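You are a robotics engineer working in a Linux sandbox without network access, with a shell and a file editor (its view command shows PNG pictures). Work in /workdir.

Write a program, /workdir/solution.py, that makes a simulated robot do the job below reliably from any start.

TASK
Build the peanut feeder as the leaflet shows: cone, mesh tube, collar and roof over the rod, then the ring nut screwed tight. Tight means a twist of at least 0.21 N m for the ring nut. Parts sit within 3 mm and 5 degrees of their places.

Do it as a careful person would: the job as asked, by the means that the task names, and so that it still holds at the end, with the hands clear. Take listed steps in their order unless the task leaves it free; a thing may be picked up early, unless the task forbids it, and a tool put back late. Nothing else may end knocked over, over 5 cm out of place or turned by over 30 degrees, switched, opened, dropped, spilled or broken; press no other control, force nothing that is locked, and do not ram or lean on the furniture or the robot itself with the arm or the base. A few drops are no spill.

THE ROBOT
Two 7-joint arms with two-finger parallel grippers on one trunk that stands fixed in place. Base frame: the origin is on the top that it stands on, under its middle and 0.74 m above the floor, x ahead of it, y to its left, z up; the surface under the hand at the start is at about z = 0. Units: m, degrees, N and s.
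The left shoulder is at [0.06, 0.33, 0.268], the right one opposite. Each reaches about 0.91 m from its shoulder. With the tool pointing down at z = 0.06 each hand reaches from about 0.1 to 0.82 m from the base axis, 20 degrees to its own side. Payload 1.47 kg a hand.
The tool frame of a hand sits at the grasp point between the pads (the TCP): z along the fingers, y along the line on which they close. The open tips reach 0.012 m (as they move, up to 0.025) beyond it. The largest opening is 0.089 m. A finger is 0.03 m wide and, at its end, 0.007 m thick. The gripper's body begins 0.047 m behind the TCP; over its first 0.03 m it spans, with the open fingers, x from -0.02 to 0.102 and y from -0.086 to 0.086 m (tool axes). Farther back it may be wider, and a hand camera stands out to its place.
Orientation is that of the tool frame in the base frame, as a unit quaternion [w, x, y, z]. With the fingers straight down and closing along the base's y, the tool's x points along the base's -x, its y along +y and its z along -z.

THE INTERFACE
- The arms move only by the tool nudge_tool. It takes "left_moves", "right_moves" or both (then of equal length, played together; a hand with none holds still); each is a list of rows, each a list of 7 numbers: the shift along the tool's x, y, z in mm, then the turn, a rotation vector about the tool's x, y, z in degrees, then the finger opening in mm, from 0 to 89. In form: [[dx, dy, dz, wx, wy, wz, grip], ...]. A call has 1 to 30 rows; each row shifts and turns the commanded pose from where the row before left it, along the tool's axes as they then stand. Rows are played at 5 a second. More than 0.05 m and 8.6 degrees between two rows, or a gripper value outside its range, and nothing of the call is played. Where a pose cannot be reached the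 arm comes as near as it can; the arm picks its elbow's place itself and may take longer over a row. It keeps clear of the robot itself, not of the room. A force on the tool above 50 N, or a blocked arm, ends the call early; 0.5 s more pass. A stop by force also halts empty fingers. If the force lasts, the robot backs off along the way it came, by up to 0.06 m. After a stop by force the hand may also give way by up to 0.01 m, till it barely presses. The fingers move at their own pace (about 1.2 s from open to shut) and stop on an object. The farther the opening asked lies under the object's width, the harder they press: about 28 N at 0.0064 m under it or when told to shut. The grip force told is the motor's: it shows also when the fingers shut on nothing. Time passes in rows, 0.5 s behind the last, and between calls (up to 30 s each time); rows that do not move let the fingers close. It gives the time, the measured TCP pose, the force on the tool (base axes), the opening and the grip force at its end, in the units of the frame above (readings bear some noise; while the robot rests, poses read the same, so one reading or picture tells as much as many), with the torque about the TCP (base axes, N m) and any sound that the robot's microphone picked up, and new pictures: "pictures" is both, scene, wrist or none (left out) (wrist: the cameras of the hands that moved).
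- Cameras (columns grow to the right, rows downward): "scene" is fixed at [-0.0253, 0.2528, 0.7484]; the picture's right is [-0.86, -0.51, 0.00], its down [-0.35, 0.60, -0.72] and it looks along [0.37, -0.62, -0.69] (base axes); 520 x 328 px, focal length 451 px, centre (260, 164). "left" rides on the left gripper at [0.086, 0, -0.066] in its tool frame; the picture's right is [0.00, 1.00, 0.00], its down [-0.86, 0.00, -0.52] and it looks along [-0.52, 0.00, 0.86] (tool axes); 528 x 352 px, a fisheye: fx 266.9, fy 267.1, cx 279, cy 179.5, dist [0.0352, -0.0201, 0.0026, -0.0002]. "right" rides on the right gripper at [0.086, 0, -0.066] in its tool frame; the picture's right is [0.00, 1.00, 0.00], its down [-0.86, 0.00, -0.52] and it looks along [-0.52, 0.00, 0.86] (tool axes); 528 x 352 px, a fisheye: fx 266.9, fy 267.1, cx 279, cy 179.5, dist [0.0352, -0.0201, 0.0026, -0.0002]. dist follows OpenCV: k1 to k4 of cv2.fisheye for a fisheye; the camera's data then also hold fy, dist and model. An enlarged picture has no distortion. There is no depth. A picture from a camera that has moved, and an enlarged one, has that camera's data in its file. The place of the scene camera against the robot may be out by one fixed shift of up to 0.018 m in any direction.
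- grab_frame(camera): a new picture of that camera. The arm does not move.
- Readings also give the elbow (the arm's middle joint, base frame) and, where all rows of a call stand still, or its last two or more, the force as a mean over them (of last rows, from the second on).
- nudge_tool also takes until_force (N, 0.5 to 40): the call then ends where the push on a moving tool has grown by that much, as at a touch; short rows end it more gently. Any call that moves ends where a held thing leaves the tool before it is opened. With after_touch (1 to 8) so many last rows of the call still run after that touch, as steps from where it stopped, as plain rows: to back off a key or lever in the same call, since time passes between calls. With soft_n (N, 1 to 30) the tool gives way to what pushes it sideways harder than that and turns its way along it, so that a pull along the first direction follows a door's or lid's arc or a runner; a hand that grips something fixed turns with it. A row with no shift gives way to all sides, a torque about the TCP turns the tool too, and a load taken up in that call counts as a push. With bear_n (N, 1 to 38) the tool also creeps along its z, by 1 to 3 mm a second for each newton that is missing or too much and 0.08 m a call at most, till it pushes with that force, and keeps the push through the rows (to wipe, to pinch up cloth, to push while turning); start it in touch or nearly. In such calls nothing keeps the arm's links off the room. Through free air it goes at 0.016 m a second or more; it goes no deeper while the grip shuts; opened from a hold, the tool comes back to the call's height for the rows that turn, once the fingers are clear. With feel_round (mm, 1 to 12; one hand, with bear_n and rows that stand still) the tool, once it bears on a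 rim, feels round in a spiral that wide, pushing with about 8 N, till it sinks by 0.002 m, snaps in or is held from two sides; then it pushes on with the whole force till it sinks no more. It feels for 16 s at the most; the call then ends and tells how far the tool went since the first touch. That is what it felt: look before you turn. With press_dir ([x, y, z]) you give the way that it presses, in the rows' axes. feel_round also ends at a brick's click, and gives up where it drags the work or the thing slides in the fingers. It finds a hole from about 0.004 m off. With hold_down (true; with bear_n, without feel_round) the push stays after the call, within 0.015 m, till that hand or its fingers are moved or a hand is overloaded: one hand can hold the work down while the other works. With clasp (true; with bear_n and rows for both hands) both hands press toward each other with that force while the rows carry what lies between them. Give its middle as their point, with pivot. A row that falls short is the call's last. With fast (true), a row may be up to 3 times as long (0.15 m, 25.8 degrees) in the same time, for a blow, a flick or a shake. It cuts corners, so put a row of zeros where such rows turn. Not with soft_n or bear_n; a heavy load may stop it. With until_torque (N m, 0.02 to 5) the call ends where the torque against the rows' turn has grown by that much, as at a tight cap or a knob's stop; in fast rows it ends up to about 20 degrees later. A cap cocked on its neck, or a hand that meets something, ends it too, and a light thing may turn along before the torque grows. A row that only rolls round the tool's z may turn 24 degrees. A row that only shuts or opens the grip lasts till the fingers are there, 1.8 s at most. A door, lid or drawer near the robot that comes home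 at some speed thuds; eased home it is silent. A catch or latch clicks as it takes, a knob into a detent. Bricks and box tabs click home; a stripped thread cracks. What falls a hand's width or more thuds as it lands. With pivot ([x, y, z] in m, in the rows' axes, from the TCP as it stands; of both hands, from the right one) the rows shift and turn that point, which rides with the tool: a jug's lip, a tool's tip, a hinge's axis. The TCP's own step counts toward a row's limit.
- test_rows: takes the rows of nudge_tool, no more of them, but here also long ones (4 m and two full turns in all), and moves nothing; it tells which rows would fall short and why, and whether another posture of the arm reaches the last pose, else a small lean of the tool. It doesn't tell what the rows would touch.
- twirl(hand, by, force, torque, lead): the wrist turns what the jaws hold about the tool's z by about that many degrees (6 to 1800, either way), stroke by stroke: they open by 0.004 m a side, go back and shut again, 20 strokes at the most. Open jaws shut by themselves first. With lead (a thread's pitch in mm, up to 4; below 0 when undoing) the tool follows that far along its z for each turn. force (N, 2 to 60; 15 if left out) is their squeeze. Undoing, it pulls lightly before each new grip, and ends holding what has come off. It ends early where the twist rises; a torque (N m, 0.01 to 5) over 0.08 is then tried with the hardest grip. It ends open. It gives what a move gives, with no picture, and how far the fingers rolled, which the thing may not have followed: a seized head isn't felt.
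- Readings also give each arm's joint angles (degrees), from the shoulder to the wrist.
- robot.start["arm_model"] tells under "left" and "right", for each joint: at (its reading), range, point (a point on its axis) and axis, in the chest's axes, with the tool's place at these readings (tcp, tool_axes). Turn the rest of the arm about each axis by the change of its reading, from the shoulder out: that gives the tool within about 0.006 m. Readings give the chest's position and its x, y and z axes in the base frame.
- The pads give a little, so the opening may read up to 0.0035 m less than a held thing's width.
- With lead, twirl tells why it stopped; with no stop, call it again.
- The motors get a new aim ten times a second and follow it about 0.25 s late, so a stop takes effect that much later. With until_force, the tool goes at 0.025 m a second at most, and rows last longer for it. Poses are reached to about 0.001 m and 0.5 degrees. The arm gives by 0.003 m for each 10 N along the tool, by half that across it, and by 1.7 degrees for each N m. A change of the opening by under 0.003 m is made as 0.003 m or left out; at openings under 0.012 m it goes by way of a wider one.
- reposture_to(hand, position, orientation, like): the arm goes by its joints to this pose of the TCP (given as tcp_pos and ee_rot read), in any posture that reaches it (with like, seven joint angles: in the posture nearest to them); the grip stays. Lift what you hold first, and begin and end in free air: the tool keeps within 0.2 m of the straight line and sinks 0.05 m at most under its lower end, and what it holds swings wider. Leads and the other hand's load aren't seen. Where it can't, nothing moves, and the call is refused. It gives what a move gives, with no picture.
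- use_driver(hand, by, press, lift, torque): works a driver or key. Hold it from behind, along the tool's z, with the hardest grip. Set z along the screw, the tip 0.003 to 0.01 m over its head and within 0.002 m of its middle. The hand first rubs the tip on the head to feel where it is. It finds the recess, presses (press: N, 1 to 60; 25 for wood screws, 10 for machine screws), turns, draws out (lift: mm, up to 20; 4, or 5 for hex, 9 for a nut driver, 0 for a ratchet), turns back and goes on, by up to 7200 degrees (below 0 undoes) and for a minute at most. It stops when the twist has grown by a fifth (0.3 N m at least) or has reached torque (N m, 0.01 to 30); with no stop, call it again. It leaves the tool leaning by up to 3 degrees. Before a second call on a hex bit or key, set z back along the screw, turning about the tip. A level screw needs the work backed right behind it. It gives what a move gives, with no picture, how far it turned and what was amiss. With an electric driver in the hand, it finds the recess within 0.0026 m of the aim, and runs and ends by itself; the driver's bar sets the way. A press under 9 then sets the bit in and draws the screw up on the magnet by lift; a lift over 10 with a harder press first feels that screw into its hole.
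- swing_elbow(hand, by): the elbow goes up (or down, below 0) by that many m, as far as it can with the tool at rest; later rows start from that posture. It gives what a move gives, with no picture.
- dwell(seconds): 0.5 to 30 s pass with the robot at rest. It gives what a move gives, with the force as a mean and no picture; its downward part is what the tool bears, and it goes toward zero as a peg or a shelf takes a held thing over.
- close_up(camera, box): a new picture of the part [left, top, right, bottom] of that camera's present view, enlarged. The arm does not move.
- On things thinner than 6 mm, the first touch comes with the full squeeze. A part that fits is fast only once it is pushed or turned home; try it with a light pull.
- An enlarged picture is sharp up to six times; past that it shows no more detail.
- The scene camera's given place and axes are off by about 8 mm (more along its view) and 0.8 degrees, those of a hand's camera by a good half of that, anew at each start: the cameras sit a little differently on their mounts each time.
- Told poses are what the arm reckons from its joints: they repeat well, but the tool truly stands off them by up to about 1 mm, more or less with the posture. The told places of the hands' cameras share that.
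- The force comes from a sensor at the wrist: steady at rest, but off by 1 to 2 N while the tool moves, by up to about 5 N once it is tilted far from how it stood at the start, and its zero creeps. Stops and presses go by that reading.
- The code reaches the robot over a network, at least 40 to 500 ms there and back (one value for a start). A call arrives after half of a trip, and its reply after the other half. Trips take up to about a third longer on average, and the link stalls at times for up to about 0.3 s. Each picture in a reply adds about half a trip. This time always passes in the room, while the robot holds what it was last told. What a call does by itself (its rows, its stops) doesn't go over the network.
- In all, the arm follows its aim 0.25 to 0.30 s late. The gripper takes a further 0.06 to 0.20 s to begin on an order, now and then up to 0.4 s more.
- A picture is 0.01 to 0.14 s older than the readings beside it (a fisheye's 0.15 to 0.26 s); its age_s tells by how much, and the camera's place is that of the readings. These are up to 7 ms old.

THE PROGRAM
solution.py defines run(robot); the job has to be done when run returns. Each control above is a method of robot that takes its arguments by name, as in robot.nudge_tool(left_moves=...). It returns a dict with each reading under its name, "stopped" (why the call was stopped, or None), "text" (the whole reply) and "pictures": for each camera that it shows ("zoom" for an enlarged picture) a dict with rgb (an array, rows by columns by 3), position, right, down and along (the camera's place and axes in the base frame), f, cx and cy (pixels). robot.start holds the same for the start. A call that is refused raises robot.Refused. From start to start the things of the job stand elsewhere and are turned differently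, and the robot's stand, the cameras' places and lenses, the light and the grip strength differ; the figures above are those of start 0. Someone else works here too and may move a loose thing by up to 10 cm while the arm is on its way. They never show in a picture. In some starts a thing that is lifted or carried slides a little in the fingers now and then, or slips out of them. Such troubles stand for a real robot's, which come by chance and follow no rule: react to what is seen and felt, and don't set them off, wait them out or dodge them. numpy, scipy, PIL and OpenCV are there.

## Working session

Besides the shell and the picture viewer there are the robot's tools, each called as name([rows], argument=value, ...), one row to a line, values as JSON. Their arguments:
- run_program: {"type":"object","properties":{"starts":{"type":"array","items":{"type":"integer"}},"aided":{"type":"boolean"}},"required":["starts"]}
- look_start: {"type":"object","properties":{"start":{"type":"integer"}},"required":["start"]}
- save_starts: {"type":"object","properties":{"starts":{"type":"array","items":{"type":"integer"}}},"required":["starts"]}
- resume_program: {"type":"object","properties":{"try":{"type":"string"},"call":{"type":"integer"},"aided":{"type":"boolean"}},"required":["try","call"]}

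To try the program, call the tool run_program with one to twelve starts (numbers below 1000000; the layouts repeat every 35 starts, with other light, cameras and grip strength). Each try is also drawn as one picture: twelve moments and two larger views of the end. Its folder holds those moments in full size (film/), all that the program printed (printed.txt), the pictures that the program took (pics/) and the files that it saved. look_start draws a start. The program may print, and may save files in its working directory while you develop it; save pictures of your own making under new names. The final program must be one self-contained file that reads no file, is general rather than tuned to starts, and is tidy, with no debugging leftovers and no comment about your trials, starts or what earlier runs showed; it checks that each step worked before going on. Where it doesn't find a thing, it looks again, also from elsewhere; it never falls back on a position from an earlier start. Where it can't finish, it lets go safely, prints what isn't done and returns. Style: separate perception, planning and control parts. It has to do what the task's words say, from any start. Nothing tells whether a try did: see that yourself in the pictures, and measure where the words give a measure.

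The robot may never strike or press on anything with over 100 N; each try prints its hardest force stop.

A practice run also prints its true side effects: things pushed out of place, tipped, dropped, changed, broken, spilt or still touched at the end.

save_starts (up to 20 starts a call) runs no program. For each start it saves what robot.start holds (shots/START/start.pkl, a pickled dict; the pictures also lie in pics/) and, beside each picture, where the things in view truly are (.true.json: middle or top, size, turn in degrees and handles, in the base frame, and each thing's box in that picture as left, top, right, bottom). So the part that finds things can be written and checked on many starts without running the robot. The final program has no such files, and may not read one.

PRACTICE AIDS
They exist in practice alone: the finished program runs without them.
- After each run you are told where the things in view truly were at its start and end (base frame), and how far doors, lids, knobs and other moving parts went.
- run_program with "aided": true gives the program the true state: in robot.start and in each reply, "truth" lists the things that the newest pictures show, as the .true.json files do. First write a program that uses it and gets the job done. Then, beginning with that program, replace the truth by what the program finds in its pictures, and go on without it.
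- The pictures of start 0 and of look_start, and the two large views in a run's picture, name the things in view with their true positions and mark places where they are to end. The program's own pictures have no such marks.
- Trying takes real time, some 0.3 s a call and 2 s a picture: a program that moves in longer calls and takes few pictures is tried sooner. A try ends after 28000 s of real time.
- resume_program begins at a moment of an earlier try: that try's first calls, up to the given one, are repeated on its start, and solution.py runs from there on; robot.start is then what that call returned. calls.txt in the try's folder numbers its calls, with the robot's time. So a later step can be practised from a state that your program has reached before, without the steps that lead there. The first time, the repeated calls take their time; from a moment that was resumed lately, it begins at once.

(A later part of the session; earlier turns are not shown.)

```bash
cd /workdir && cat src/30_fit* src/35_table* src/40_search*
```

```text
# ----------------------------------------------------------------------------------------------
# Perception: fitting outlines to pictures
# ----------------------------------------------------------------------------------------------

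@dataclass
class Thing:
    """Shapes, each at a height above a common place, whose place a fit may change.

    `doubt` says by how much: three shifts and three turns, about the axes `axes`. After a fit,
    `match` (0 to 1) tells how well every picture bears out the silhouette that it shows best.
    """
    layers: list
    place: Frame
    doubt: tuple
    axes: np.ndarray = field(default_factory=lambda: np.eye(3))
    measured: tuple = None
    match: float = 0.0
    share_in_view: float = 0.0

    @property
    def matches(self):
        return self.match > self.layers[0][0].GOOD_MATCH

    def bodies(self):
        return [(shape, self.place @ Frame(height * UP)) for shape, height in self.layers]


def visible_outline(picture, shape, place, fellows, others):
    """The outline without its hidden points, and how much of the silhouette that the `fellows` leave is in view."""
    points, outward, outer = shape.outline(place.inner(picture.camera.p))
    points, outward = place.outer(points), outward @ place.R.T

    def uncovered(bodies):
        hidden = [body.hides(frame.inner(picture.camera.p), frame.inner(points)) for body, frame in bodies]
        return ~np.any(hidden + [np.zeros(len(points), bool)], axis=0)

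    bare = uncovered(fellows)
    seen = bare & uncovered(others) & (picture.sample(picture.free, picture.project(points)) > 0.99)
    return points[seen], outward[seen], outer[seen], np.sum(seen & outer) / max(np.sum(bare & outer), 1)


def find_edges(picture, material, uv, normals, outer, reach, pixel):
    """The likeliest edges along each normal: their offsets in pixels, and how clear they are (0 to 1).

    An edge is clear if it runs along the outline and has a calm side, unlike a wire of the mesh;
    on the silhouette, the material should also end there.
    """
    span = max(np.ceil(reach / pixel), 3)
    offsets = np.arange(-span, span + 0.1, 0.5)

    def sample(image, across, along=0):
        line = uv[:, None] + (offsets + across)[:, None] * normals[:, None]
        return picture.sample(image, line + along * normals[:, None, ::-1] * [1, -1])

    step = np.linalg.norm(sample(picture.smooth, 1) - sample(picture.smooth, -1), axis=-1)
    crossing = np.linalg.norm(sample(picture.smooth, 0, 1) - sample(picture.smooth, 0, -1), axis=-1)
    busy, like = picture.busy(int(0.002 / pixel)), picture.material(material)
    noise = np.hypot(1.4 * crossing, 1.2 * np.minimum(sample(busy, -5), sample(busy, 5)))
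    contrast = np.sqrt(np.maximum(step ** 2 - noise ** 2, 0)) / (np.linalg.norm(sample(picture.smooth, 0), axis=-1) + 40)
    ends = np.clip(np.maximum(sample(like, -3), sample(like, -1.5)) - 0.8 * sample(like, 3), 0, 1)
    clear = ramp(np.sqrt(contrast), 0.12, 0.36) * np.where(outer[:, None], 0.5 + 0.5 * ends, 0.6)
    clear *= sample(picture.free, -3) * sample(picture.free, 3)
    before, peak, after = step[:, :-2], step[:, 1:-1], step[:, 2:]
    clear = clear[:, 1:-1] * (peak >= before) * (peak > after)
    exact = offsets[1:-1] + 0.25 * (before - after) / np.minimum(before - 2 * peak + after, -1e-9)
    best = np.argsort(-clear, axis=1)[:, :5]
    return np.take_along_axis(exact, best, 1), np.take_along_axis(clear, best, 1)


@dataclass
class Edges:
    """Outline points that move by `slopes @ x` pixels, and the edges that each of them may belong to."""
    slopes: np.ndarray
    offsets: np.ndarray
    clear: np.ndarray
    pixel_sizes: np.ndarray
    prior: np.ndarray

    def pixels(self, tolerance):
        return np.maximum(max(tolerance, 2.5e-4) / self.pixel_sizes, 0.6)

    def support(self, guesses, tolerance):
        misses = ((guesses @ self.slopes.T)[..., None] - self.offsets) / self.pixels(tolerance)[:, None]
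        return self.clear / (1 + misses ** 2 / 2) ** 2

    def worth(self, guesses, tolerance):
        return self.support(guesses, tolerance).max(axis=2).sum(axis=1) - np.sum(guesses @ self.prior * guesses, axis=1)

    def equations(self, guesses, tolerance):
        """Normal equations that draw each point to its best edge."""
        support = self.support(guesses, tolerance)
        weights = 0.2 * support.max(axis=2) / self.pixels(tolerance) ** 2
        aims = self.offsets[np.arange(len(self.offsets)), support.argmax(axis=2)]
        return self.prior + (self.slopes.T * weights[:, None]) @ self.slopes, ((weights * aims) @ self.slopes)[..., None]

    def settle(self, guesses, tolerance):
        """Improve the guesses with a shrinking tolerance, dropping the worse ones on the way."""
        for step, tolerance in enumerate(np.geomspace(tolerance, 2.5e-4, 9)):
            guesses = guesses[np.argsort(-self.support(guesses, tolerance).max(axis=2).sum(axis=1))[:max(120 >> step, 6)]]
            guesses = np.linalg.solve(*self.equations(guesses, tolerance))[..., 0]
        return guesses


class Fit:
    """Moves things and the camera's mount till their outlines lie on the pictures' edges.

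    Unknowns: the mount (6); for each picture the arm's error (3) and a bias of its edges (1);
    for each thing its place (6). Turns are in radians here.
    """

    def __init__(self, things, pictures, mount, certainty, obstacles=()):
        self.things, self.pictures, self.mount, self.obstacles = things, pictures, mount, list(obstacles)
        self.first_places = [thing.place for thing in things]
        doubts = np.concatenate([np.ones(6)] + [[4e-4] * 3 + [0.25]] * len(pictures)
                                + [np.array(thing.doubt) * np.repeat([1, np.pi / 180], 3) + 1e-6 for thing in things])
        self.prior = np.diag(doubts ** -2.0)
        self.prior[:6, :6] = certainty
        self.x = np.zeros(len(doubts))
        self.information, self.score = self.prior, 0.0

    def picture_columns(self, k):
        return slice(6 + 4 * k, 10 + 4 * k)

    def thing_columns(self, k):
        first = 6 + 4 * len(self.pictures) + 6 * k
        return slice(first, first + 6)

    @property
    def new_mount(self):
        return self.mount @ Frame(self.x[:3], turn(np.degrees(self.x[3:6])))

    @property
    def new_certainty(self):
        return np.linalg.inv(np.linalg.inv(self.information)[:6, :6])

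    def apply(self):
        for k, picture in enumerate(self.pictures):
            picture.camera = (picture.told @ self.new_mount).shifted(self.x[self.picture_columns(k)][:3])
        for k, (thing, first) in enumerate(zip(self.things, self.first_places)):
            shift, spin = self.x[self.thing_columns(k)].reshape(2, 3) @ thing.axes.T
            thing.place = Frame(first.p + shift, turn(np.degrees(spin)) @ first.R)

    def sightings(self, reach):
        """For each outline in each picture: linear equations for its points, and the edges near them."""
        bodies = [(k, shape, frame) for k, thing in enumerate(self.things) for shape, frame in thing.bodies()]
        for (j, picture), (k, shape, frame) in itertools.product(enumerate(self.pictures), bodies):
            thing, camera = self.things[k], picture.camera
            if thing.measured and shape not in thing.measured:
                continue
            fellows = [(s, f) for i, s, f in bodies if i == k and f is not frame]
            others = [(s, f) for i, s, f in bodies if i != k] + self.obstacles
            points, outward, outer, share = visible_outline(picture, shape, frame, fellows, others)
            if len(points) < 10:
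                continue
            uv = picture.project(points)
            normals = unit(picture.project(points + 1e-4 * outward) - uv)
            pixel = picture.pixel_size(frame.p)
            offsets, clear = find_edges(picture, shape.material, uv, normals, outer, reach, pixel)
            slope = np.stack([np.sum((picture.project(points + 1e-5 * e) - uv) * normals, axis=1) / 1e-5
                              for e in np.eye(3)], axis=1)
            A = np.zeros((len(points), len(self.x)))
            A[:, :6] = -np.hstack([slope @ camera.R, np.cross(points - camera.p, slope) @ camera.R])
            A[:, self.thing_columns(k)] = np.hstack([slope @ thing.axes, np.cross(points - thing.place.p, slope) @ thing.axes])
            A[:, self.picture_columns(j)][:, :3] = -slope
            offsets = offsets + (A @ self.x)[:, None]
            A[:, self.picture_columns(j)][:, 3] = outer
            yield (A, offsets, clear, np.full(len(points), pixel)), (j, k, share, outer)

    def run(self, reach, shifts=()):
        """Search widely, from many first guesses, and then twice more close to the best.

        `shifts` tells, where that is known, how to move each picture's camera so that the outlines fit.
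        """
        for k, shift in enumerate(shifts):
            self.x[self.picture_columns(k)][:3] = shift
        matches = np.zeros((len(self.pictures), len(self.things)))
        drawn = np.random.default_rng(0).multivariate_normal(self.x, np.linalg.inv(self.prior), 800, method="cholesky")
        for guesses in (drawn, drawn[:0], drawn[:0]):
            self.apply()
            found = list(self.sightings(reach))
            if not found:
                break
            edges = Edges(*map(np.concatenate, zip(*(rows for rows, _ in found))), self.prior)
            guesses = np.vstack([edges.settle(guesses, 0.08 * reach), edges.settle(self.x[None], 0.25 * reach)])
            worth = edges.worth(guesses, 0)
            self.x, self.score = guesses[np.argmax(worth)], worth.max() / len(edges.offsets)
            self.information = edges.equations(self.x[None], 0)[0][0]
            reach = max(reach / 4, 0.0015)
        for rows, (j, k, share, outer) in found:
            A, offsets, clear, pixel_sizes = rows
            support = Edges(A, offsets, ramp(clear, 0, 0.5), pixel_sizes, self.prior).support(self.x, 5e-4).max(axis=1)[outer]
            matches[j, k] = max(matches[j, k], support.sum() / max(len(support), 20) * ramp(share, 0.1, 0.25))
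            self.things[k].share_in_view = max(self.things[k].share_in_view, share)
        for thing, match in zip(self.things, matches.min(axis=0)):
            thing.match = match
        self.apply()
        return self


# ----------------------------------------------------------------------------------------------
# Perception: the table and what stands round it
# ----------------------------------------------------------------------------------------------

CELL = 0.005
GRID_X, GRID_Y = np.arange(-0.1, 0.9, CELL), np.arange(-1.1, 0.5, CELL)
GRID = np.stack(np.broadcast_arrays(GRID_X[:, None], GRID_Y[None], 0.0), axis=-1)


def from_above(pictures, material):
    """Per picture, maps of the table's plane: where it shows the material, and where it shows at all."""
    uvs = [picture.project(GRID) for picture in pictures]
    seen = np.array([picture.sample(picture.free, uv) for picture, uv in zip(pictures, uvs)])
    return seen * np.array([p.sample(p.material(material), uv) for p, uv in zip(pictures, uvs)]), seen


def table_edge(wood, seen, positions, plausible):
    """Where the wood begins along the maps' second axis, or None."""
    amount, share = wood.sum(axis=0) * CELL, wood.sum(axis=0) / (seen.sum(axis=0) + 0.2)
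    before = np.repeat([1 / 6, 0], 6)
    rise = np.correlate(amount, before[::-1] - before, "same") * (1 - np.correlate(share, before, "same")) ** 2
    best = np.argmax(rise * plausible)
    return positions[best - 1:best + 1].mean() if rise[best] > 0.04 else None


def right_edge(pictures):
    wood, seen = (m.max(axis=0)[(GRID_X > 0) & (GRID_X < 0.55)] for m in from_above(pictures, "wood"))
    return table_edge(wood, seen, GRID_Y, (GRID_Y < -0.4) & (GRID_Y > -1.05))


def bare_table(pictures):
    """The map of the largest patch of wood."""
    wood = (from_above(pictures, "wood")[0].max(axis=0) > 0.6).astype(np.uint8)
    _, patches, sizes, _ = cv2.connectedComponentsWithStats(cv2.morphologyEx(wood, cv2.MORPH_OPEN, np.ones((3, 3))))
    return patches == 1 + np.argmax(sizes[1:, cv2.CC_STAT_AREA])


def front_edge(bare):
    return GRID_X[np.flatnonzero(bare.sum(axis=1) * CELL > 0.04)[-1]]


@dataclass
class Leaflet:
    """A standing leaflet: `foot` is the middle of its lower edge, with x pointing into it."""
    foot: Frame
    half_width: float = 0.215
    HEIGHT, SLOPE = 0.27, np.radians(25)

    def distance(self, points):
        x, y, z = np.moveaxis(self.foot.inner(points), -1, 0)
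        gaps = np.stack([z * np.sin(self.SLOPE) - x * np.cos(self.SLOPE), np.abs(y) - self.half_width, z - self.HEIGHT])
        return np.linalg.norm(np.maximum(gaps, 0), axis=0) + np.minimum(gaps.max(axis=0), 0)


def find_leaflets(pictures, front):
    """Leaflets show as a straight edge with wood before it and paper behind it."""
    wood = from_above(pictures, "wood")[0].max(axis=0)
    paper = from_above(pictures, "paper")[0].max(axis=0) * (1 - wood)
    edge = np.roll(wood, 2, axis=0) * np.roll(cv2.dilate(paper, np.ones((3, 1))), -2, axis=0)
    edge *= ramp(np.roll(cv2.blur(wood, (1, 16)), -9, axis=0), 0.5, 0.2)
    edge *= ((GRID_X > 0.37) & (GRID_X < front - 0.04))[:, None]
    turns, reach = np.arange(-16, 17), int(Leaflet.half_width / CELL)
    line = np.zeros((2 * reach + 1, 2 * reach + 1), np.float32)
    line[reach] = 1 / len(line)
    scores, leaflets = [], []
    for angle in turns:
        turned = cv2.warpAffine(line, cv2.getRotationMatrix2D((reach, reach), float(angle), 1), line.shape)
        shown, crossed = (cv2.filter2D(m, -1, turned, borderType=cv2.BORDER_CONSTANT)
                          for m in (edge, np.roll(wood, -4, axis=0)))
        scores.append((shown > 0.2) * (shown - crossed))
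    scores = np.array(scores)
    while scores.max() > 0.15:
        k, i, j = np.unravel_index(scores.argmax(), scores.shape)
        leaflets.append(Leaflet(Frame(GRID[i, j] - [CELL, 0, 0], turn(turns[k] * UP))))
        scores[:, :, np.abs(GRID_Y - GRID_Y[j]) < 1.8 * Leaflet.half_width] = 0
    return leaflets


# ----------------------------------------------------------------------------------------------
# Perception: spotting parts on the table
# ----------------------------------------------------------------------------------------------

def shares(picture, points, materials):
    """For each row of points: the share that is in view, and the shares of those that show each material."""
    uv = picture.project(points)
    seen = picture.sample(picture.free, uv)
    return [seen.mean(axis=1)] + [(seen * picture.sample(picture.material(name), uv)).sum(axis=1) / (seen.sum(axis=1) + 1e-6)
                                  for name in materials]


def spot(picture, layers, spots, tilts, crowded):
    """Scored places for a thing above the `spots`, best first.

    It has its colour, and wood round it; where it may be `crowded`, other colours round it count too.
    """
    shape = layers[0][0]
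    inside = np.vstack([layer.skin(-0.003, 12) + height * UP for layer, height in layers if layer is not ROD])
    directions = circle(1.0, UP, 24) + np.resize([0.02, -0.02], 24)[:, None] * UP
    found = []
    for tilt in tilts:
        core = shape.lying(tilt, 0).outer(inside)
        skin = shape.lying(tilt, 0).outer(shape.skin())
        halo = skin[np.argmax(directions @ skin.T, axis=1)] + 0.007 * directions
        likely = spots[shares(picture, spots[:, None] + core[::5], [shape.material])[1] > 0.1]
        for yaw in range(0, 360, 15) if tilt % 180 or shape is NUT else [0]:
            R = turn(yaw * UP)
            seen, wood, own = shares(picture, likely[:, None] + core @ R.T, ["wood", shape.material])
            seen_round, wood_round, own_round = shares(picture, likely[:, None] + halo @ R.T, ["wood", shape.material])
            apart = np.maximum(wood_round, crowded * (0.7 - own_round))
            score = (1 - wood) * ramp(own, 0.05, 0.25 if shape is DISH else 0.7) * apart
            score *= ramp(np.minimum(seen, seen_round), 0.2, 0.75)
            found.append(np.column_stack([score, likely, np.tile([tilt, yaw], (len(likely), 1))]))
    found = np.vstack(found)
    while len(found):
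        score, *middle, tilt, yaw = found[np.argmax(found[:, 0])]
        yield score, shape.lying(tilt, yaw).shifted(middle)
        found = found[np.linalg.norm(found[:, 1:4] - middle, axis=1) > shape.reach]


def shows_mesh(picture, place):
    """Whether most of the tube's wall, at this place, looks like mesh."""
    uv = picture.project(place.outer(circle(TUBE.radius, UP, 24)[:, None] + np.outer(np.linspace(0.015, 0.095, 9), UP)))
    seen = picture.sample(picture.free, uv)
    return np.sum(seen * picture.sample(picture.mesh(place.p), uv)) > 0.65 * seen.sum()


def silhouette(picture, shape, place, scale):
    """A mask of the body in the picture, shrunk by `scale`."""
    mask = np.zeros(np.round(scale * picture.lens.size[::-1]).astype(int), np.float32)

    def pixels(points):
        return np.round(8 * scale * np.clip(picture.project(place.outer(points)), -1e4, 1e4)).astype(np.int32)

    rims = [pixels(circle(r, UP, 24) + z * UP) for r, z in shape.profile]
    for a, b in zip(rims, rims[1:]):
        cv2.fillConvexPoly(mask, cv2.convexHull(np.vstack([a, b])), 1.0, shift=3)
    for middle, axis, radius, wire in shape.rings:
        thickness = max(round(2 * wire * scale / picture.pixel_size(place.p)), 1)
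        cv2.polylines(mask, [pixels(circle(radius, axis, 24) + middle)], True, 1.0, thickness, shift=3)
    return mask


def tumbled(picture, shape, middle):
    """Some places, unlike each other, in which a part lying near `middle` would cover most of its colour."""
    eye, scale, reach = picture.camera.p, min(picture.pixel_size(middle) / 0.0007, 1.0), 30
    own = picture.mesh(middle) if shape is TUBE else picture.material(shape.material)
    own = cv2.morphologyEx(own, cv2.MORPH_CLOSE, np.ones((int(3 / scale),) * 2))
    evidence = cv2.resize((own - 0.4) * picture.free, np.round(scale * picture.lens.size).astype(int), interpolation=cv2.INTER_AREA)
    evidence, found = np.pad(evidence, reach), []
    tilts = {*shape.rests, *range(0, 91 if shape is TUBE else 181, 15)}
    for tilt, roll in itertools.product(tilts, range(0, 180, 30) if shape is NUT else [0]):
        for yaw in range(0, 360, 15) if tilt % 180 else [0]:
            place = shape.lying(tilt, yaw, roll)
            seen_at = eye + (middle - eye) * (place.outer(shape.middle)[2] - eye[2]) / (middle - eye)[2]
            place = place.shifted(seen_at * [1, 1, 0])
            _, cover, _, best = cv2.minMaxLoc(cv2.matchTemplate(evidence, silhouette(picture, shape, place, scale), cv2.TM_CCORR))
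            slopes = scale * (picture.project(seen_at + 0.001 * np.eye(3)[:2]) - picture.project(seen_at)) / 0.001
            shift = np.linalg.solve(slopes.T, np.subtract(best, reach))
            found.append((cover * (1.05 if tilt in shape.rests and tilt * roll == 0 else 1), tilt, place.shifted([*shift, 0])))
    found.sort(key=lambda entry: -entry[0])
    places = [next(place for _, tilt, place in found if tilt == rest) for rest in shape.rests]
    for *_, place in found:
        if all(angle_between(place.R[:, 2], other.R[:, 2]) > 20 or shape is NUT and abs(place.R[:, 0] @ other.R[:, 0]) < 0.9
               for other in places):
            places.append(place)
            if len(places) == 12:
                break
    return places


def best_turned(picture, shape, place):
    """The place turned about its axis, and shifted a little, so that the shape covers most of its colour."""
    places = [place @ Frame(np.array([x, y, 0]), turn(yaw * UP))
              for yaw in range(0, 180, 10) for x, y in itertools.product((-0.002, 0, 0.002), repeat=2)]
    points = np.array([p.outer(shape.skin(-0.0015)) for p in places])
    return places[np.argmax(shares(picture, points, [shape.material])[1])]
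```

```bash
cd /workdir && cat src/50_arm* src/55_room*
```

```text
# ----------------------------------------------------------------------------------------------
# Planning: the arm
#
# A pose is [x, y, z, yaw, lean, bank]: the grasp point, the side on which the camera stands, how
# far the hand leans over to that side, and how far the line on which the fingers close is tipped.
# ----------------------------------------------------------------------------------------------

def tool_axes(poses):
    yaw, lean, bank = np.moveaxis(np.radians(poses)[..., -3:, None], -2, 0)
    side = np.concatenate([np.cos(yaw), np.sin(yaw), 0 * yaw], axis=-1)
    closing = np.cos(bank) * np.cross(side, UP) - np.sin(bank) * UP
    down = np.cross(side, closing)
    return np.stack([np.cos(lean) * side + np.sin(lean) * down, closing, np.cos(lean) * down - np.sin(lean) * side], axis=-1)


def tool_frame(pose):
    return Frame(np.array(pose[:3]), tool_axes(pose))


def lean_and_bank(up):
    """The hand's angles at which a direction, given in tool axes, points up."""
    return np.degrees([np.arctan2(-up[0], -up[2]), np.arctan2(-up[1], np.hypot(up[0], up[2]))])


def pose_with(tool_point, at, yaw, lean, bank=0.0):
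    """The pose(s) in which a point given in tool axes lies at `at`."""
    angles = np.stack(np.broadcast_arrays(yaw, lean, bank), axis=-1)
    p = at - (tool_axes(angles) @ np.asarray(tool_point)[..., None])[..., 0]
    return np.concatenate(np.broadcast_arrays(p, angles), axis=-1)


def raised(pose, by):
    return pose + np.multiply.outer(by, [0, 0, 1, 0, 0, 0])


def yawed(pose, by):
    return pose + np.multiply.outer(by, [0, 0, 0, 1, 0, 0])


def drawn_back(pose, by):
    """The pose(s) moved back along the fingers."""
    back = np.array(pose, float)
    back[..., :3] -= by * tool_axes(back)[..., 2]
    return back


# Each link as a chain of points with a radius: the right arm with all joints at zero, from its foot.
LINKS = [
    (1, 0.050, [(0, 0, 0.268), (0, 0.08, 0.268)]),
    (2, 0.045, [(0, 0.08, 0.3), (0, 0.08, 0.37), (0, 0, 0.39), (0, 0, 0.47)]),
    (3, 0.048, [(0, 0, 0.47), (0.0525, 0, 0.561)]),
    (4, 0.045, [(0.0525, 0, 0.561), (0.0525, -0.085, 0.561), (-0.025, -0.085, 0.65), (-0.025, 0, 0.66),
                (-0.025, 0, 0.74)]),
    (5, 0.034, [(-0.025, 0, 0.74), (-0.025, -0.075, 0.82), (-0.025, -0.075, 0.9035)]),
    (6, 0.044, [(-0.025, -0.06, 0.9035), (-0.025, 0, 0.9035), (-0.101, 0, 0.88), (-0.101, 0, 0.98)]),
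]


class ArmModel:
    """Kinematics of one arm, for many postures at once (joint angles in radians)."""

    def __init__(self, start, side):
        model, chest = start["arm_model"][side], np.array(start["chest position"])
        self.limits = np.radians(model["range"])
        self.points, self.axes = model["point"] + chest, unit(np.array(model["axis"], float))
        self.tool = Frame(model["tcp"] + chest, Rotation.from_matrix(np.transpose(model["tool_axes"])).as_matrix())
        R, t = (a[0] for a in self.links(-np.radians([model["at"]])))
        self.points = np.einsum("jab,jb->ja", R[:7], self.points) + t[:7]
        self.axes = np.einsum("jab,jb->ja", R[:7], self.axes)
        self.tool = Frame(t[7], R[7]) @ self.tool
        self.foot = self.points[0] * [1, 1, 0]
        self.shoulder_height = self.points[1, 2]
        spheres = [(link, radius, *p) for link, radius, chain in LINKS for a, b in zip(chain, chain[1:])
                   for p in np.linspace(a, b, int(np.linalg.norm(np.subtract(a, b)) / 0.04) + 2)]
        spheres = np.unique(np.round(spheres, 4), axis=0)
        self.sphere_links, self.sphere_radii = spheres[:, 0].astype(int), spheres[:, 1]
        self.sphere_middles = spheres[:, 2:] + self.foot

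    def links(self, q):
        """Rotation and shift of each link from where it is with all joints at zero."""
        R, t = [np.tile(np.eye(3), (len(q), 1, 1))], [np.zeros((len(q), 3))]
        for point, axis, angle in zip(self.points, self.axes, q.T):
            K = np.cross(np.eye(3), axis)
            joint = np.eye(3) + np.multiply.outer(np.sin(angle), K) + np.multiply.outer(1 - np.cos(angle), K @ K)
            t.append(t[-1] + (R[-1] @ (point - joint @ point)[..., None])[..., 0])
            R.append(R[-1] @ joint)
        return np.stack(R, axis=1), np.stack(t, axis=1)

    def follow(self, q, poses, rounds=3, elbow=None):
        """The least joint motion that takes the tool to the poses, and by how much it falls short.

        With `elbow`, the elbow is also swung to that angle.
        """
        wanted = tool_axes(poses)
        for _ in range(rounds):
            R, t = self.links(q)
            p = R[:, 7] @ self.tool.p + t[:, 7]
            twist = 0.5 * np.cross(R[:, 7] @ self.tool.R, wanted, axis=1).sum(axis=2)
            error = np.hstack([poses[:, :3] - p, twist])
            short = np.linalg.norm(error * [1, 1, 1, 0.2, 0.2, 0.2], axis=1)
            axes = np.einsum("njab,jb->nja", R[:, :7], self.axes)
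            joints = np.einsum("njab,jb->nja", R[:, :7], self.points) + t[:, :7]
            Jt = np.concatenate([np.cross(axes, p[:, None] - joints), axes], axis=2)
            if elbow is not None:
                angle, onward = self.elbow(q)
                slope = np.einsum("nja,na->nj", np.cross(axes, joints[:, 3:4] - joints), unit(onward)) * (np.arange(7) < 3)
                Jt = np.concatenate([Jt, slope[..., None]], axis=2)
                error = np.column_stack([error, np.radians(elbow - angle) * np.linalg.norm(onward, axis=1)])
            step = Jt @ np.linalg.solve(Jt.transpose(0, 2, 1) @ Jt + 2e-5 * np.eye(error.shape[1]), error[..., None])
            q = q + np.clip(step[..., 0], -0.4, 0.4)
        return q, short

    def elbow(self, q):
        """How far the elbow has swung to the left about the line of shoulder and wrist, and its way on per radian."""
        R, t = self.links(q)
        elbow, wrist = (R[:, j] @ self.points[j] + t[:, j] - self.foot - self.shoulder_height * UP for j in (3, 5))
        left, onward = unit(np.cross(UP, wrist)), np.cross(elbow, unit(wrist))
        return np.degrees(np.arctan2(np.sum(elbow * left, axis=1), np.sum(onward * left, axis=1))), onward

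    def at_rest(self, azimuth):
        """Postures with the elbow up and the hand pointing down, and their poses."""
        q = np.tile(np.radians([0, -10, 0, 120, 0, 70, 0]), (len(azimuth), 1))
        q[:, 0] = np.radians(azimuth)
        R, t = self.links(q)
        return q, np.column_stack([R[:, 7] @ self.tool.p + t[:, 7], np.outer(azimuth, [1, 0, 0])])

    def joint_room(self, q):
        """Degrees left to the nearest joint limit."""
        return np.degrees(np.minimum(q - self.limits[:, 0], self.limits[:, 1] - q).min(axis=1))

    def tool_at(self, q):
        R, t = self.links(q[None])
        return Frame(t[0, 7], R[0, 7]) @ self.tool

    def points_at(self, q, on_tool):
        """The middles of the links' spheres, and points given in tool axes."""
        R, t = self.links(q)
        return (np.einsum("nsab,sb->nsa", R[:, self.sphere_links], self.sphere_middles) + t[:, self.sphere_links],
                np.einsum("nab,sb->nsa", R[:, 7], self.tool.outer(on_tool)) + t[:, 7:])

    def polar(self, poses):
        out = np.array(poses, float)
        offset = out[..., :3] - self.foot
        out[..., 0], out[..., 1] = np.hypot(offset[..., 0], offset[..., 1]), bearing(offset)
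        return out

    def cartesian(self, polar):
        out = np.array(polar, float)
        angle = np.radians(polar[..., 1])
        out[..., 0] = self.foot[0] + polar[..., 0] * np.cos(angle)
        out[..., 1] = self.foot[1] + polar[..., 0] * np.sin(angle)
        return out

    def unwound(self, stretches):
        """Stretches with whole turns taken off their yaws, so that the wrist begins each within its range."""
        first = self.polar(stretches[..., :1, :])
        twist = first[..., 3] - first[..., 1]
        return yawed(stretches, wrap(twist) - twist)

    def between(self, a, b, share):
        """Poses on the way from `a` to `b` that swings round the arm's foot."""
        return self.cartesian((1 - share) * self.polar(a) + share * self.polar(b))


# ----------------------------------------------------------------------------------------------
# Planning: what is in the way
# ----------------------------------------------------------------------------------------------

LEFT_PARKED = np.array([0.35, 0.33, 0.36, 200.0, 0.0, 0.0])
ELBOW_ANGLES = (0, 20, -20, 40, -40, 60, 80)
TIGHT, BLOCKED = 3.0, 100.0
LEAST_SLACK = -0.008


def segment_distance(points, a, b):
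    a, b = np.asarray(a, float), np.asarray(b, float)
    share = np.clip((points - a) @ (b - a) / ((b - a) @ (b - a)), 0, 1)
    return np.linalg.norm(points - a - share[..., None] * (b - a), axis=-1)


def cylinder_distance(points, foot, radius, height):
    out = np.hypot(points[..., 0] - foot[0], points[..., 1] - foot[1]) - radius
    above = points[..., 2] - height
    return np.hypot(np.maximum(out, 0), np.maximum(above, 0)) + np.minimum(np.maximum(out, above), 0)


@dataclass
class Room:
    """What is known of the surroundings.

    `places` holds the dish and the loose parts; `stack` lists what rides on the dish, with heights.
    The parts in `upset` may have fallen, so they may lie anywhere and in any way.
    """
    right_wall: float
    front_wall: float
    leaflets: list = field(default_factory=list)
    bare: np.ndarray = None
    places: dict = field(default_factory=dict)
    stack: list = field(default_factory=lambda: [(DISH, 0.0), (ROD, 0.0)])
    last_seen: dict = field(default_factory=dict)
    upset: set = field(default_factory=set)

    def lose(self, shape, place=None):
        """Forget a thing's place, but keep it, or else the given one, as the first at which to search."""
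        place = self.places.pop(shape, place)
        if place:
            self.last_seen[shape] = place.outer(shape.middle) * [1, 1, 0]

    def suspect(self, shape):
        """Note that a part may have fallen; the dish is taken to stay upright."""
        self.upset |= {shape} - {DISH}

    def layers(self, shape):
        return self.stack if shape is DISH else [(shape, 0.0)]

    def bodies(self, without=None):
        return [(layer, place @ Frame(height * UP)) for shape, place in self.places.items() if shape is not without
                for layer, height in self.layers(shape)]

    def furniture_distance(self, points):
        x, y = points[..., 0], points[..., 1]
        door_frame = 0.04 * ramp(x, 0.0, -0.06)
        camera_pole = segment_distance(points, (-0.01, 0, 0), (-0.2, 0, 0.7)) - 0.06
        left_arm = segment_distance(points, (0.0, 0.36, 0.4), LEFT_PARKED[:3] + 0.1 * UP) - 0.14
        return np.min([y - self.right_wall - door_frame, self.front_wall - x, camera_pole, left_arm]
                      + [leaflet.distance(points) for leaflet in self.leaflets], axis=0)

    def parts_distance(self, points, shapes):
        """Distance to the nearest of these things, up to 0.08."""
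        distance = np.full(points.shape[:-1], 0.08)
        for shape in set(shapes) & set(self.places):
            for layer, height in self.layers(shape):
                local = self.places[shape].inner(points) - height * UP
                near = np.linalg.norm(local - layer.middle, axis=-1) < layer.reach + 0.08
                distance[near] = np.minimum(distance[near], layer.distance(local[near]))
        return distance

    def spots_for(self, shape, foot):
        """Points of the table where a part may be; only one that has fallen may lie on another."""
        spots = GRID[(GRID[..., 0] > -0.06) & (GRID[..., 1] < 0.25) & (np.linalg.norm(GRID - foot, axis=-1) > 0.06)]
        spots = spots[(spots[:, 0] < self.front_wall) & (spots[:, 1] > self.right_wall)]
        if shape in self.upset:
            return spots[self.furniture_distance(spots) > 0]
        for other, place in self.places.items():
            if other is not shape:
                gap = np.linalg.norm((spots - place.outer(other.middle))[:, :2], axis=1)
                spots = spots[gap > 0.8 * max(other.radius, shape.radius)]
        return spots

    def crampedness(self, spots, foot, shape):
        """The cost of leaving a thing at these points of the table: best are roomy ones in easy reach of the arm."""
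        lacking = np.maximum(min(shape.reach + 0.1, 0.14) - self.furniture_distance(spots), 0)
        for other in set(self.places) - {shape}:
            gaps = np.linalg.norm((spots - self.places[other].outer(other.middle))[:, :2], axis=1) - other.reach - shape.reach
            lacking = np.maximum(lacking, (0.07 if DISH in (shape, other) else 0.035) - gaps)
        awkward = np.maximum(np.abs(np.linalg.norm((spots - foot)[:, :2], axis=1) - 0.31) - 0.07, 0)
        return 200 * lacking + 30 * awkward

    def clearings(self, foot, near, shape):
        """A few points of bare table that suit a thing and are close by, each with a cost."""
        space = cv2.distanceTransform(self.bare.astype(np.uint8), cv2.DIST_L2, 3)[::3, ::3].ravel() * CELL
        spots = GRID[::3, ::3].reshape(-1, 3)
        costs = np.maximum(self.crampedness(spots, foot, shape), 200 * (min(shape.reach + 0.04, 0.08) - space))
        costs += 3 * np.linalg.norm((spots - near)[:, :2], axis=1)
        for _ in range(4):
            best = np.argmin(costs)
            yield spots[best], costs[best]
            costs[np.linalg.norm(spots - spots[best], axis=1) < 0.06] = np.inf


@dataclass
class Load:
    """What the hand is like on a stretch: its opening, and what it holds and where (in tool axes)."""
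    opening: float
    shape: Shape = None
    seat: Frame = None

    def spheres(self):
        if self.shape is None:
            return np.zeros((0, 4))
        size = min(self.shape.radius, self.shape.height / 2)
        middles = [(self.shape.radius - size) * heading(angle) + z * UP for angle in range(0, 360, 45)
                   for z in np.linspace(size, self.shape.height - size, 3)]
        middles = self.seat.outer(np.unique(np.round(middles, 4), axis=0))
        return np.column_stack([middles, np.full(len(middles), 1.15 * size)])

    @property
    def upright(self):
        """The hand's lean and bank at which the held part stands upright."""
        return lean_and_bank(self.seat.R[:, 2])

    def depth(self, poses):
        """How far hand and load reach down below the grasp point."""
        spheres = np.vstack([hand_spheres(self.opening), self.spheres()])
        return (spheres[:, 3] - tool_axes(poses)[..., 2, :] @ spheres[:, :3].T).max(axis=-1)


@dataclass
class Route:
    """A way to the stretch with this number: through corners for the tool, or through postures."""
    cost: float
    number: int
    stretch: np.ndarray
    corners: np.ndarray = None
    postures: np.ndarray = None


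class Planner:
    """Chooses ways for the whole arm by playing many candidates on its model."""

    def __init__(self, arm, room):
        self.arm, self.room = arm, room
        self.failed_poses = []

    def passing_height(self, load, poses):
        """The height of the grasp point at which hand and load pass above the feeder."""
        top = max(height + shape.height for shape, height in self.room.stack)
        return top + load.depth(poses) + (0.025 if load.shape else 0.012)

    def slacks(self, q, load, touching=(), floor=0.0):
        """For each posture, the room to spare on several counts (below 0: too tight).

        The pads and the load may meet the table and the things in `touching`; the rest has to keep above `floor`.
        """
        arm, room = self.arm, self.room
        local = np.vstack([hand_spheres(load.opening), load.spheres()])
        links, hand = arm.points_at(q, local[:, :3])
        outer, inner = arm.sphere_links >= 5, arm.sphere_links <= 2
        front = np.concatenate([hand, links[:, outer]], axis=1)
        radii = np.concatenate([local[:, 3], arm.sphere_radii[outer]])
        body = np.ones(len(radii), bool)
        body[:PAD_SPHERES] = body[len(local) - len(load.spheres()):len(local)] = False
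        column = np.minimum(cylinder_distance(front, arm.foot, 0.048, arm.shoulder_height),
                            cylinder_distance(front, arm.foot, 0.066, 0.12))
        upper_arm = np.linalg.norm(front[:, PAD_SPHERES:, None] - links[:, None, inner], axis=-1)
        upper_arm -= radii[PAD_SPHERES:, None] + arm.sphere_radii[inner]
        return {
            "arm and furniture": (room.furniture_distance(links) - arm.sphere_radii).min(axis=1) - 0.022,
            "hand and furniture": (room.furniture_distance(hand) - local[:, 3]).min(axis=1) - 0.005,
            "hand and parts": 2 * ((room.parts_distance(front, set(room.places) - set(touching)) - radii).min(axis=1) - 0.003),
            "hand and its work": 8 * (room.parts_distance(front[:, body], touching) - radii[body]).min(axis=1),
            "hand and table": 3 * ((front[:, body, 2] - radii[body]).min(axis=1) - floor - 0.002),
            "hand and column": (column - radii).min(axis=1) - 0.005,
            "hand and upper arm": upper_arm.min(axis=(1, 2)) + 0.015,
            "joints": 0.003 * (arm.joint_room(q) - 3),
        }

    def least_slack(self, q, load, touching=(), grace=0.0, floor=0.0):
        return np.min(np.array(list(self.slacks(q, load, touching, floor).values())) + grace, axis=0)

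    def play(self, q, ways, load, touching=(), grace=0.0):
        """Follow ways (candidate, corner, pose) from `q`: the end postures and the least slack on each."""
        q = np.array(np.broadcast_to(q, (len(ways), 7)))
        least = np.ones(len(ways))
        for a, b in zip(ways.transpose(1, 0, 2), ways.transpose(1, 0, 2)[1:]):
            size = np.abs(self.arm.polar(b) - self.arm.polar(a)) / [0.05, 15, 0.05, 18, 15, 15]
            steps = np.maximum(np.ceil(size.max(axis=1)), 1)
            for step in range(1, int(steps.max()) + 1):
                i = np.flatnonzero((step <= steps) & (least > -0.03))
                if len(i):
                    poses = self.arm.between(a[i], b[i], step / steps[i, None])
                    q[i], short = self.arm.follow(q[i], poses)
                    slack = self.least_slack(q[i], load, touching, grace)
                    least[i] = np.minimum(least[i], np.where(short < 0.004, slack, -1.0))
        return q, least

    def is_open(self, q, way, load, touching=()):
        """Whether the arm gets along a way without using up all its margins."""
        return self.play(q, np.array([way]), load, touching)[1][0] > LEAST_SLACK

    def postures(self, stretches, load, touching=()):
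        """A posture in which to begin each stretch of corners, and the stretch's cost.

        If all are tight with the elbow up, other places of the elbow are tried.
        """
        stretches = self.arm.unwound(np.concatenate([stretches[:, :1], stretches], axis=1))
        q, rest = self.arm.at_rest(self.arm.polar(stretches[:, 0])[:, 1])
        for share in np.linspace(0, 1, 9)[1:]:
            q, _ = self.arm.follow(q, self.arm.between(rest, stretches[:, 0], share), rounds=2)
        best, costs = q.copy(), tightness(self.play(q, stretches, load, touching)[1])
        for elbow in ELBOW_ANGLES if costs.min() > TIGHT else ():
            swung = self.arm.follow(q, stretches[:, 0], rounds=8, elbow=elbow)[0]
            others = 1 + tightness(self.play(swung, stretches, load, touching)[1])
            best[others < costs], costs = swung[others < costs], np.minimum(others, costs)
        return best, costs

    def rate(self, stretches, load, touching=()):
        return self.postures(stretches, load, touching)[1] + distrust(stretches, self.failed_poses)

    def ways(self, start, goal, load):
        """Candidate corners from `start` to `goal` that pass above everything on the table."""
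        a, b = self.arm.polar(start), self.arm.polar(goal)
        b[3] = b[1] + wrap(b[3] - b[1])
        yaws = [b[3]] if abs(b[3] - b[1]) < 150 else [b[3], b[3] - 360 * np.sign(b[3] - b[1])]
        heights = self.passing_height(load, np.linspace(a, b, 5))
        for yaw, radius, extra, timing in itertools.product(yaws, (None, 0.24, 0.32, 0.4), (0.0, 0.08), (0, 1, 2)):
            b[3] = yaw
            first, second = a.copy(), b.copy()
            if timing == 1:
                first[3:] = a[1] + b[3] - b[1], *b[4:]
            if timing == 2:
                second[3:] = b[1] + a[3] - a[1], *a[4:]
            for corner in (first, second):
                corner[0] = radius or corner[0]
                corner[2] = max(corner[2], heights.max() + extra)
            yield self.arm.cartesian(np.array([a, raised(a, max(heights[0] - a[2], 0)), first, second, b]))

    def route(self, q, start, stretches, costs, load, touching=()):
        """The best safe route to the beginning of one of the stretches.

        It leads the tool through corners or, where that is tight, the joints through postures.
        Where the arm already stands too tight, a route may be as tight, but no worse.
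        """
        grace = np.maximum(0.004 - np.array(list(self.slacks(q[None], load).values())), 0)
        numbers = [i for i in np.argsort(costs)[:6] if costs[i] < BLOCKED]
        if not numbers:
            raise NoWay("no room for the arm")
        options = [(way, yawed(stretches[i], way[-1, 3] - stretches[i, 0, 3]), i)
                   for i in numbers for way in self.ways(start, stretches[i, 0], load)]
        ways, onward, goals = map(np.array, zip(*options))
        change = np.abs(np.diff(ways, axis=1))
        seconds = np.maximum(np.linalg.norm(change[..., :3], axis=-1) / 0.17, np.linalg.norm(change[..., 3:], axis=-1) / 35)
        arrived, slack = self.play(q, ways, load, grace=grace)
        tight = tightness(slack) + 0.5 * tightness(self.play(arrived, onward, load, touching)[1])
        totals = costs[goals] + tight + 0.05 * seconds.sum(axis=1)
        k = np.argmin(totals)
        best = Route(totals[k], goals[k], onward[k], corners=ways[k, 1:])
        if tight[k] > TIGHT or totals[k] > costs.min() + 2 * TIGHT:
            for i, goal, cramped in zip(numbers, *self.postures(stretches[numbers], load, touching)):
                least = costs[i] + 0.5 * cramped + 1.5
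                if least < best.cost:
                    postures, cost = self.by_joints(q, goal, load, grace)
                    route = Route(least + cost, i, self.arm.unwound(stretches[i]), postures=postures)
                    best = min(best, route, key=lambda option: option.cost)
        if best.cost > BLOCKED:
            raise NoWay("no safe way for the arm")
        return best

    def by_joints(self, q, goal, load, grace):
        """Postures from `q` to `goal` by way of one of many drawn at random, and the cost of that."""
        draw, middle = np.random.default_rng(0), (q + goal) / 2
        tools = [self.arm.tool_at(posture).p for posture in (q, goal)]
        rests = self.arm.at_rest(draw.uniform(-20, 20, 400) + bearing(np.mean(tools, axis=0) - self.arm.foot))[0]
        rests[:, 6] = middle[6]
        vias = middle + draw.random((400, 1)) * (rests - middle) + draw.random((400, 1)) * draw.normal(0, 0.7, (400, 7))
        floor = min(tools[0][2], tools[1][2], 0.16) - 0.06
        lengths = np.abs(vias - q).max(axis=1) + np.abs(vias - goal).max(axis=1)
        kept = np.argsort(0.3 * lengths + tightness(self.least_slack(vias, load, grace=grace, floor=floor)))[:50]
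        ways = np.concatenate([np.linspace(q, vias[kept], 21)[1:], np.linspace(vias[kept], goal, 21)[1:]])
        slack = self.least_slack(ways.reshape(-1, 7), load, grace=grace, floor=floor).reshape(40, -1).min(axis=0)
        costs = 0.3 * lengths[kept] + tightness(slack)
        return np.array([vias[kept[np.argmin(costs)]], goal]), costs.min()

    def climbed(self, poses, load, slant=1.0):
        """The poses taken up to passing height, `slant` times as slantwise as the fingers point, or as is wise."""
        height = np.maximum(self.passing_height(load, poses) - poses[..., 2], 0.01)[..., None]
        back = -tool_axes(poses)[..., 2]
        aside = slant * back[..., :2] / np.maximum(back[..., 2:], 0.75)
        return poses + height * np.concatenate([aside, np.broadcast_to([1, 0, 0, 0], (*aside.shape[:-1], 4))], axis=-1)

    def way_up(self, q, start, load):
        """Corners that take the hand from the table to passing height: straight up, or along the fingers."""
        clear = raised(start, 0.02) if load.shape else drawn_back(start, 0.03)
        ways = np.array([[clear, self.climbed(clear, load, slant)] for slant in (0, 0.5, 1)])
        q = self.arm.follow(q[None], clear[None])[0]
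        return ways[np.argmin(tightness(self.play(q, ways, load)[1]) + [0, 0.2, 0.4])]


def distrust(stretches, failed_poses):
    """The cost of ending near poses at which the arm has failed before."""
    change = stretches[:, -1:] - np.reshape(failed_poses, (-1, 6))
    unlike = np.linalg.norm(change[..., :3], axis=-1) / 0.06 + np.linalg.norm(wrap(change[..., 3:]), axis=-1) / 45
    return 4 * TIGHT * ramp(unlike, 1, 0).sum(axis=1)


def tightness(slack):
    """The cost of having little room to spare."""
    return 4 * ramp(slack, 0.04, 0.0) ** 2 + (slack <= 0) * BLOCKED / 4 + (slack <= LEAST_SLACK / 2) * (3 - slack) * BLOCKED
```

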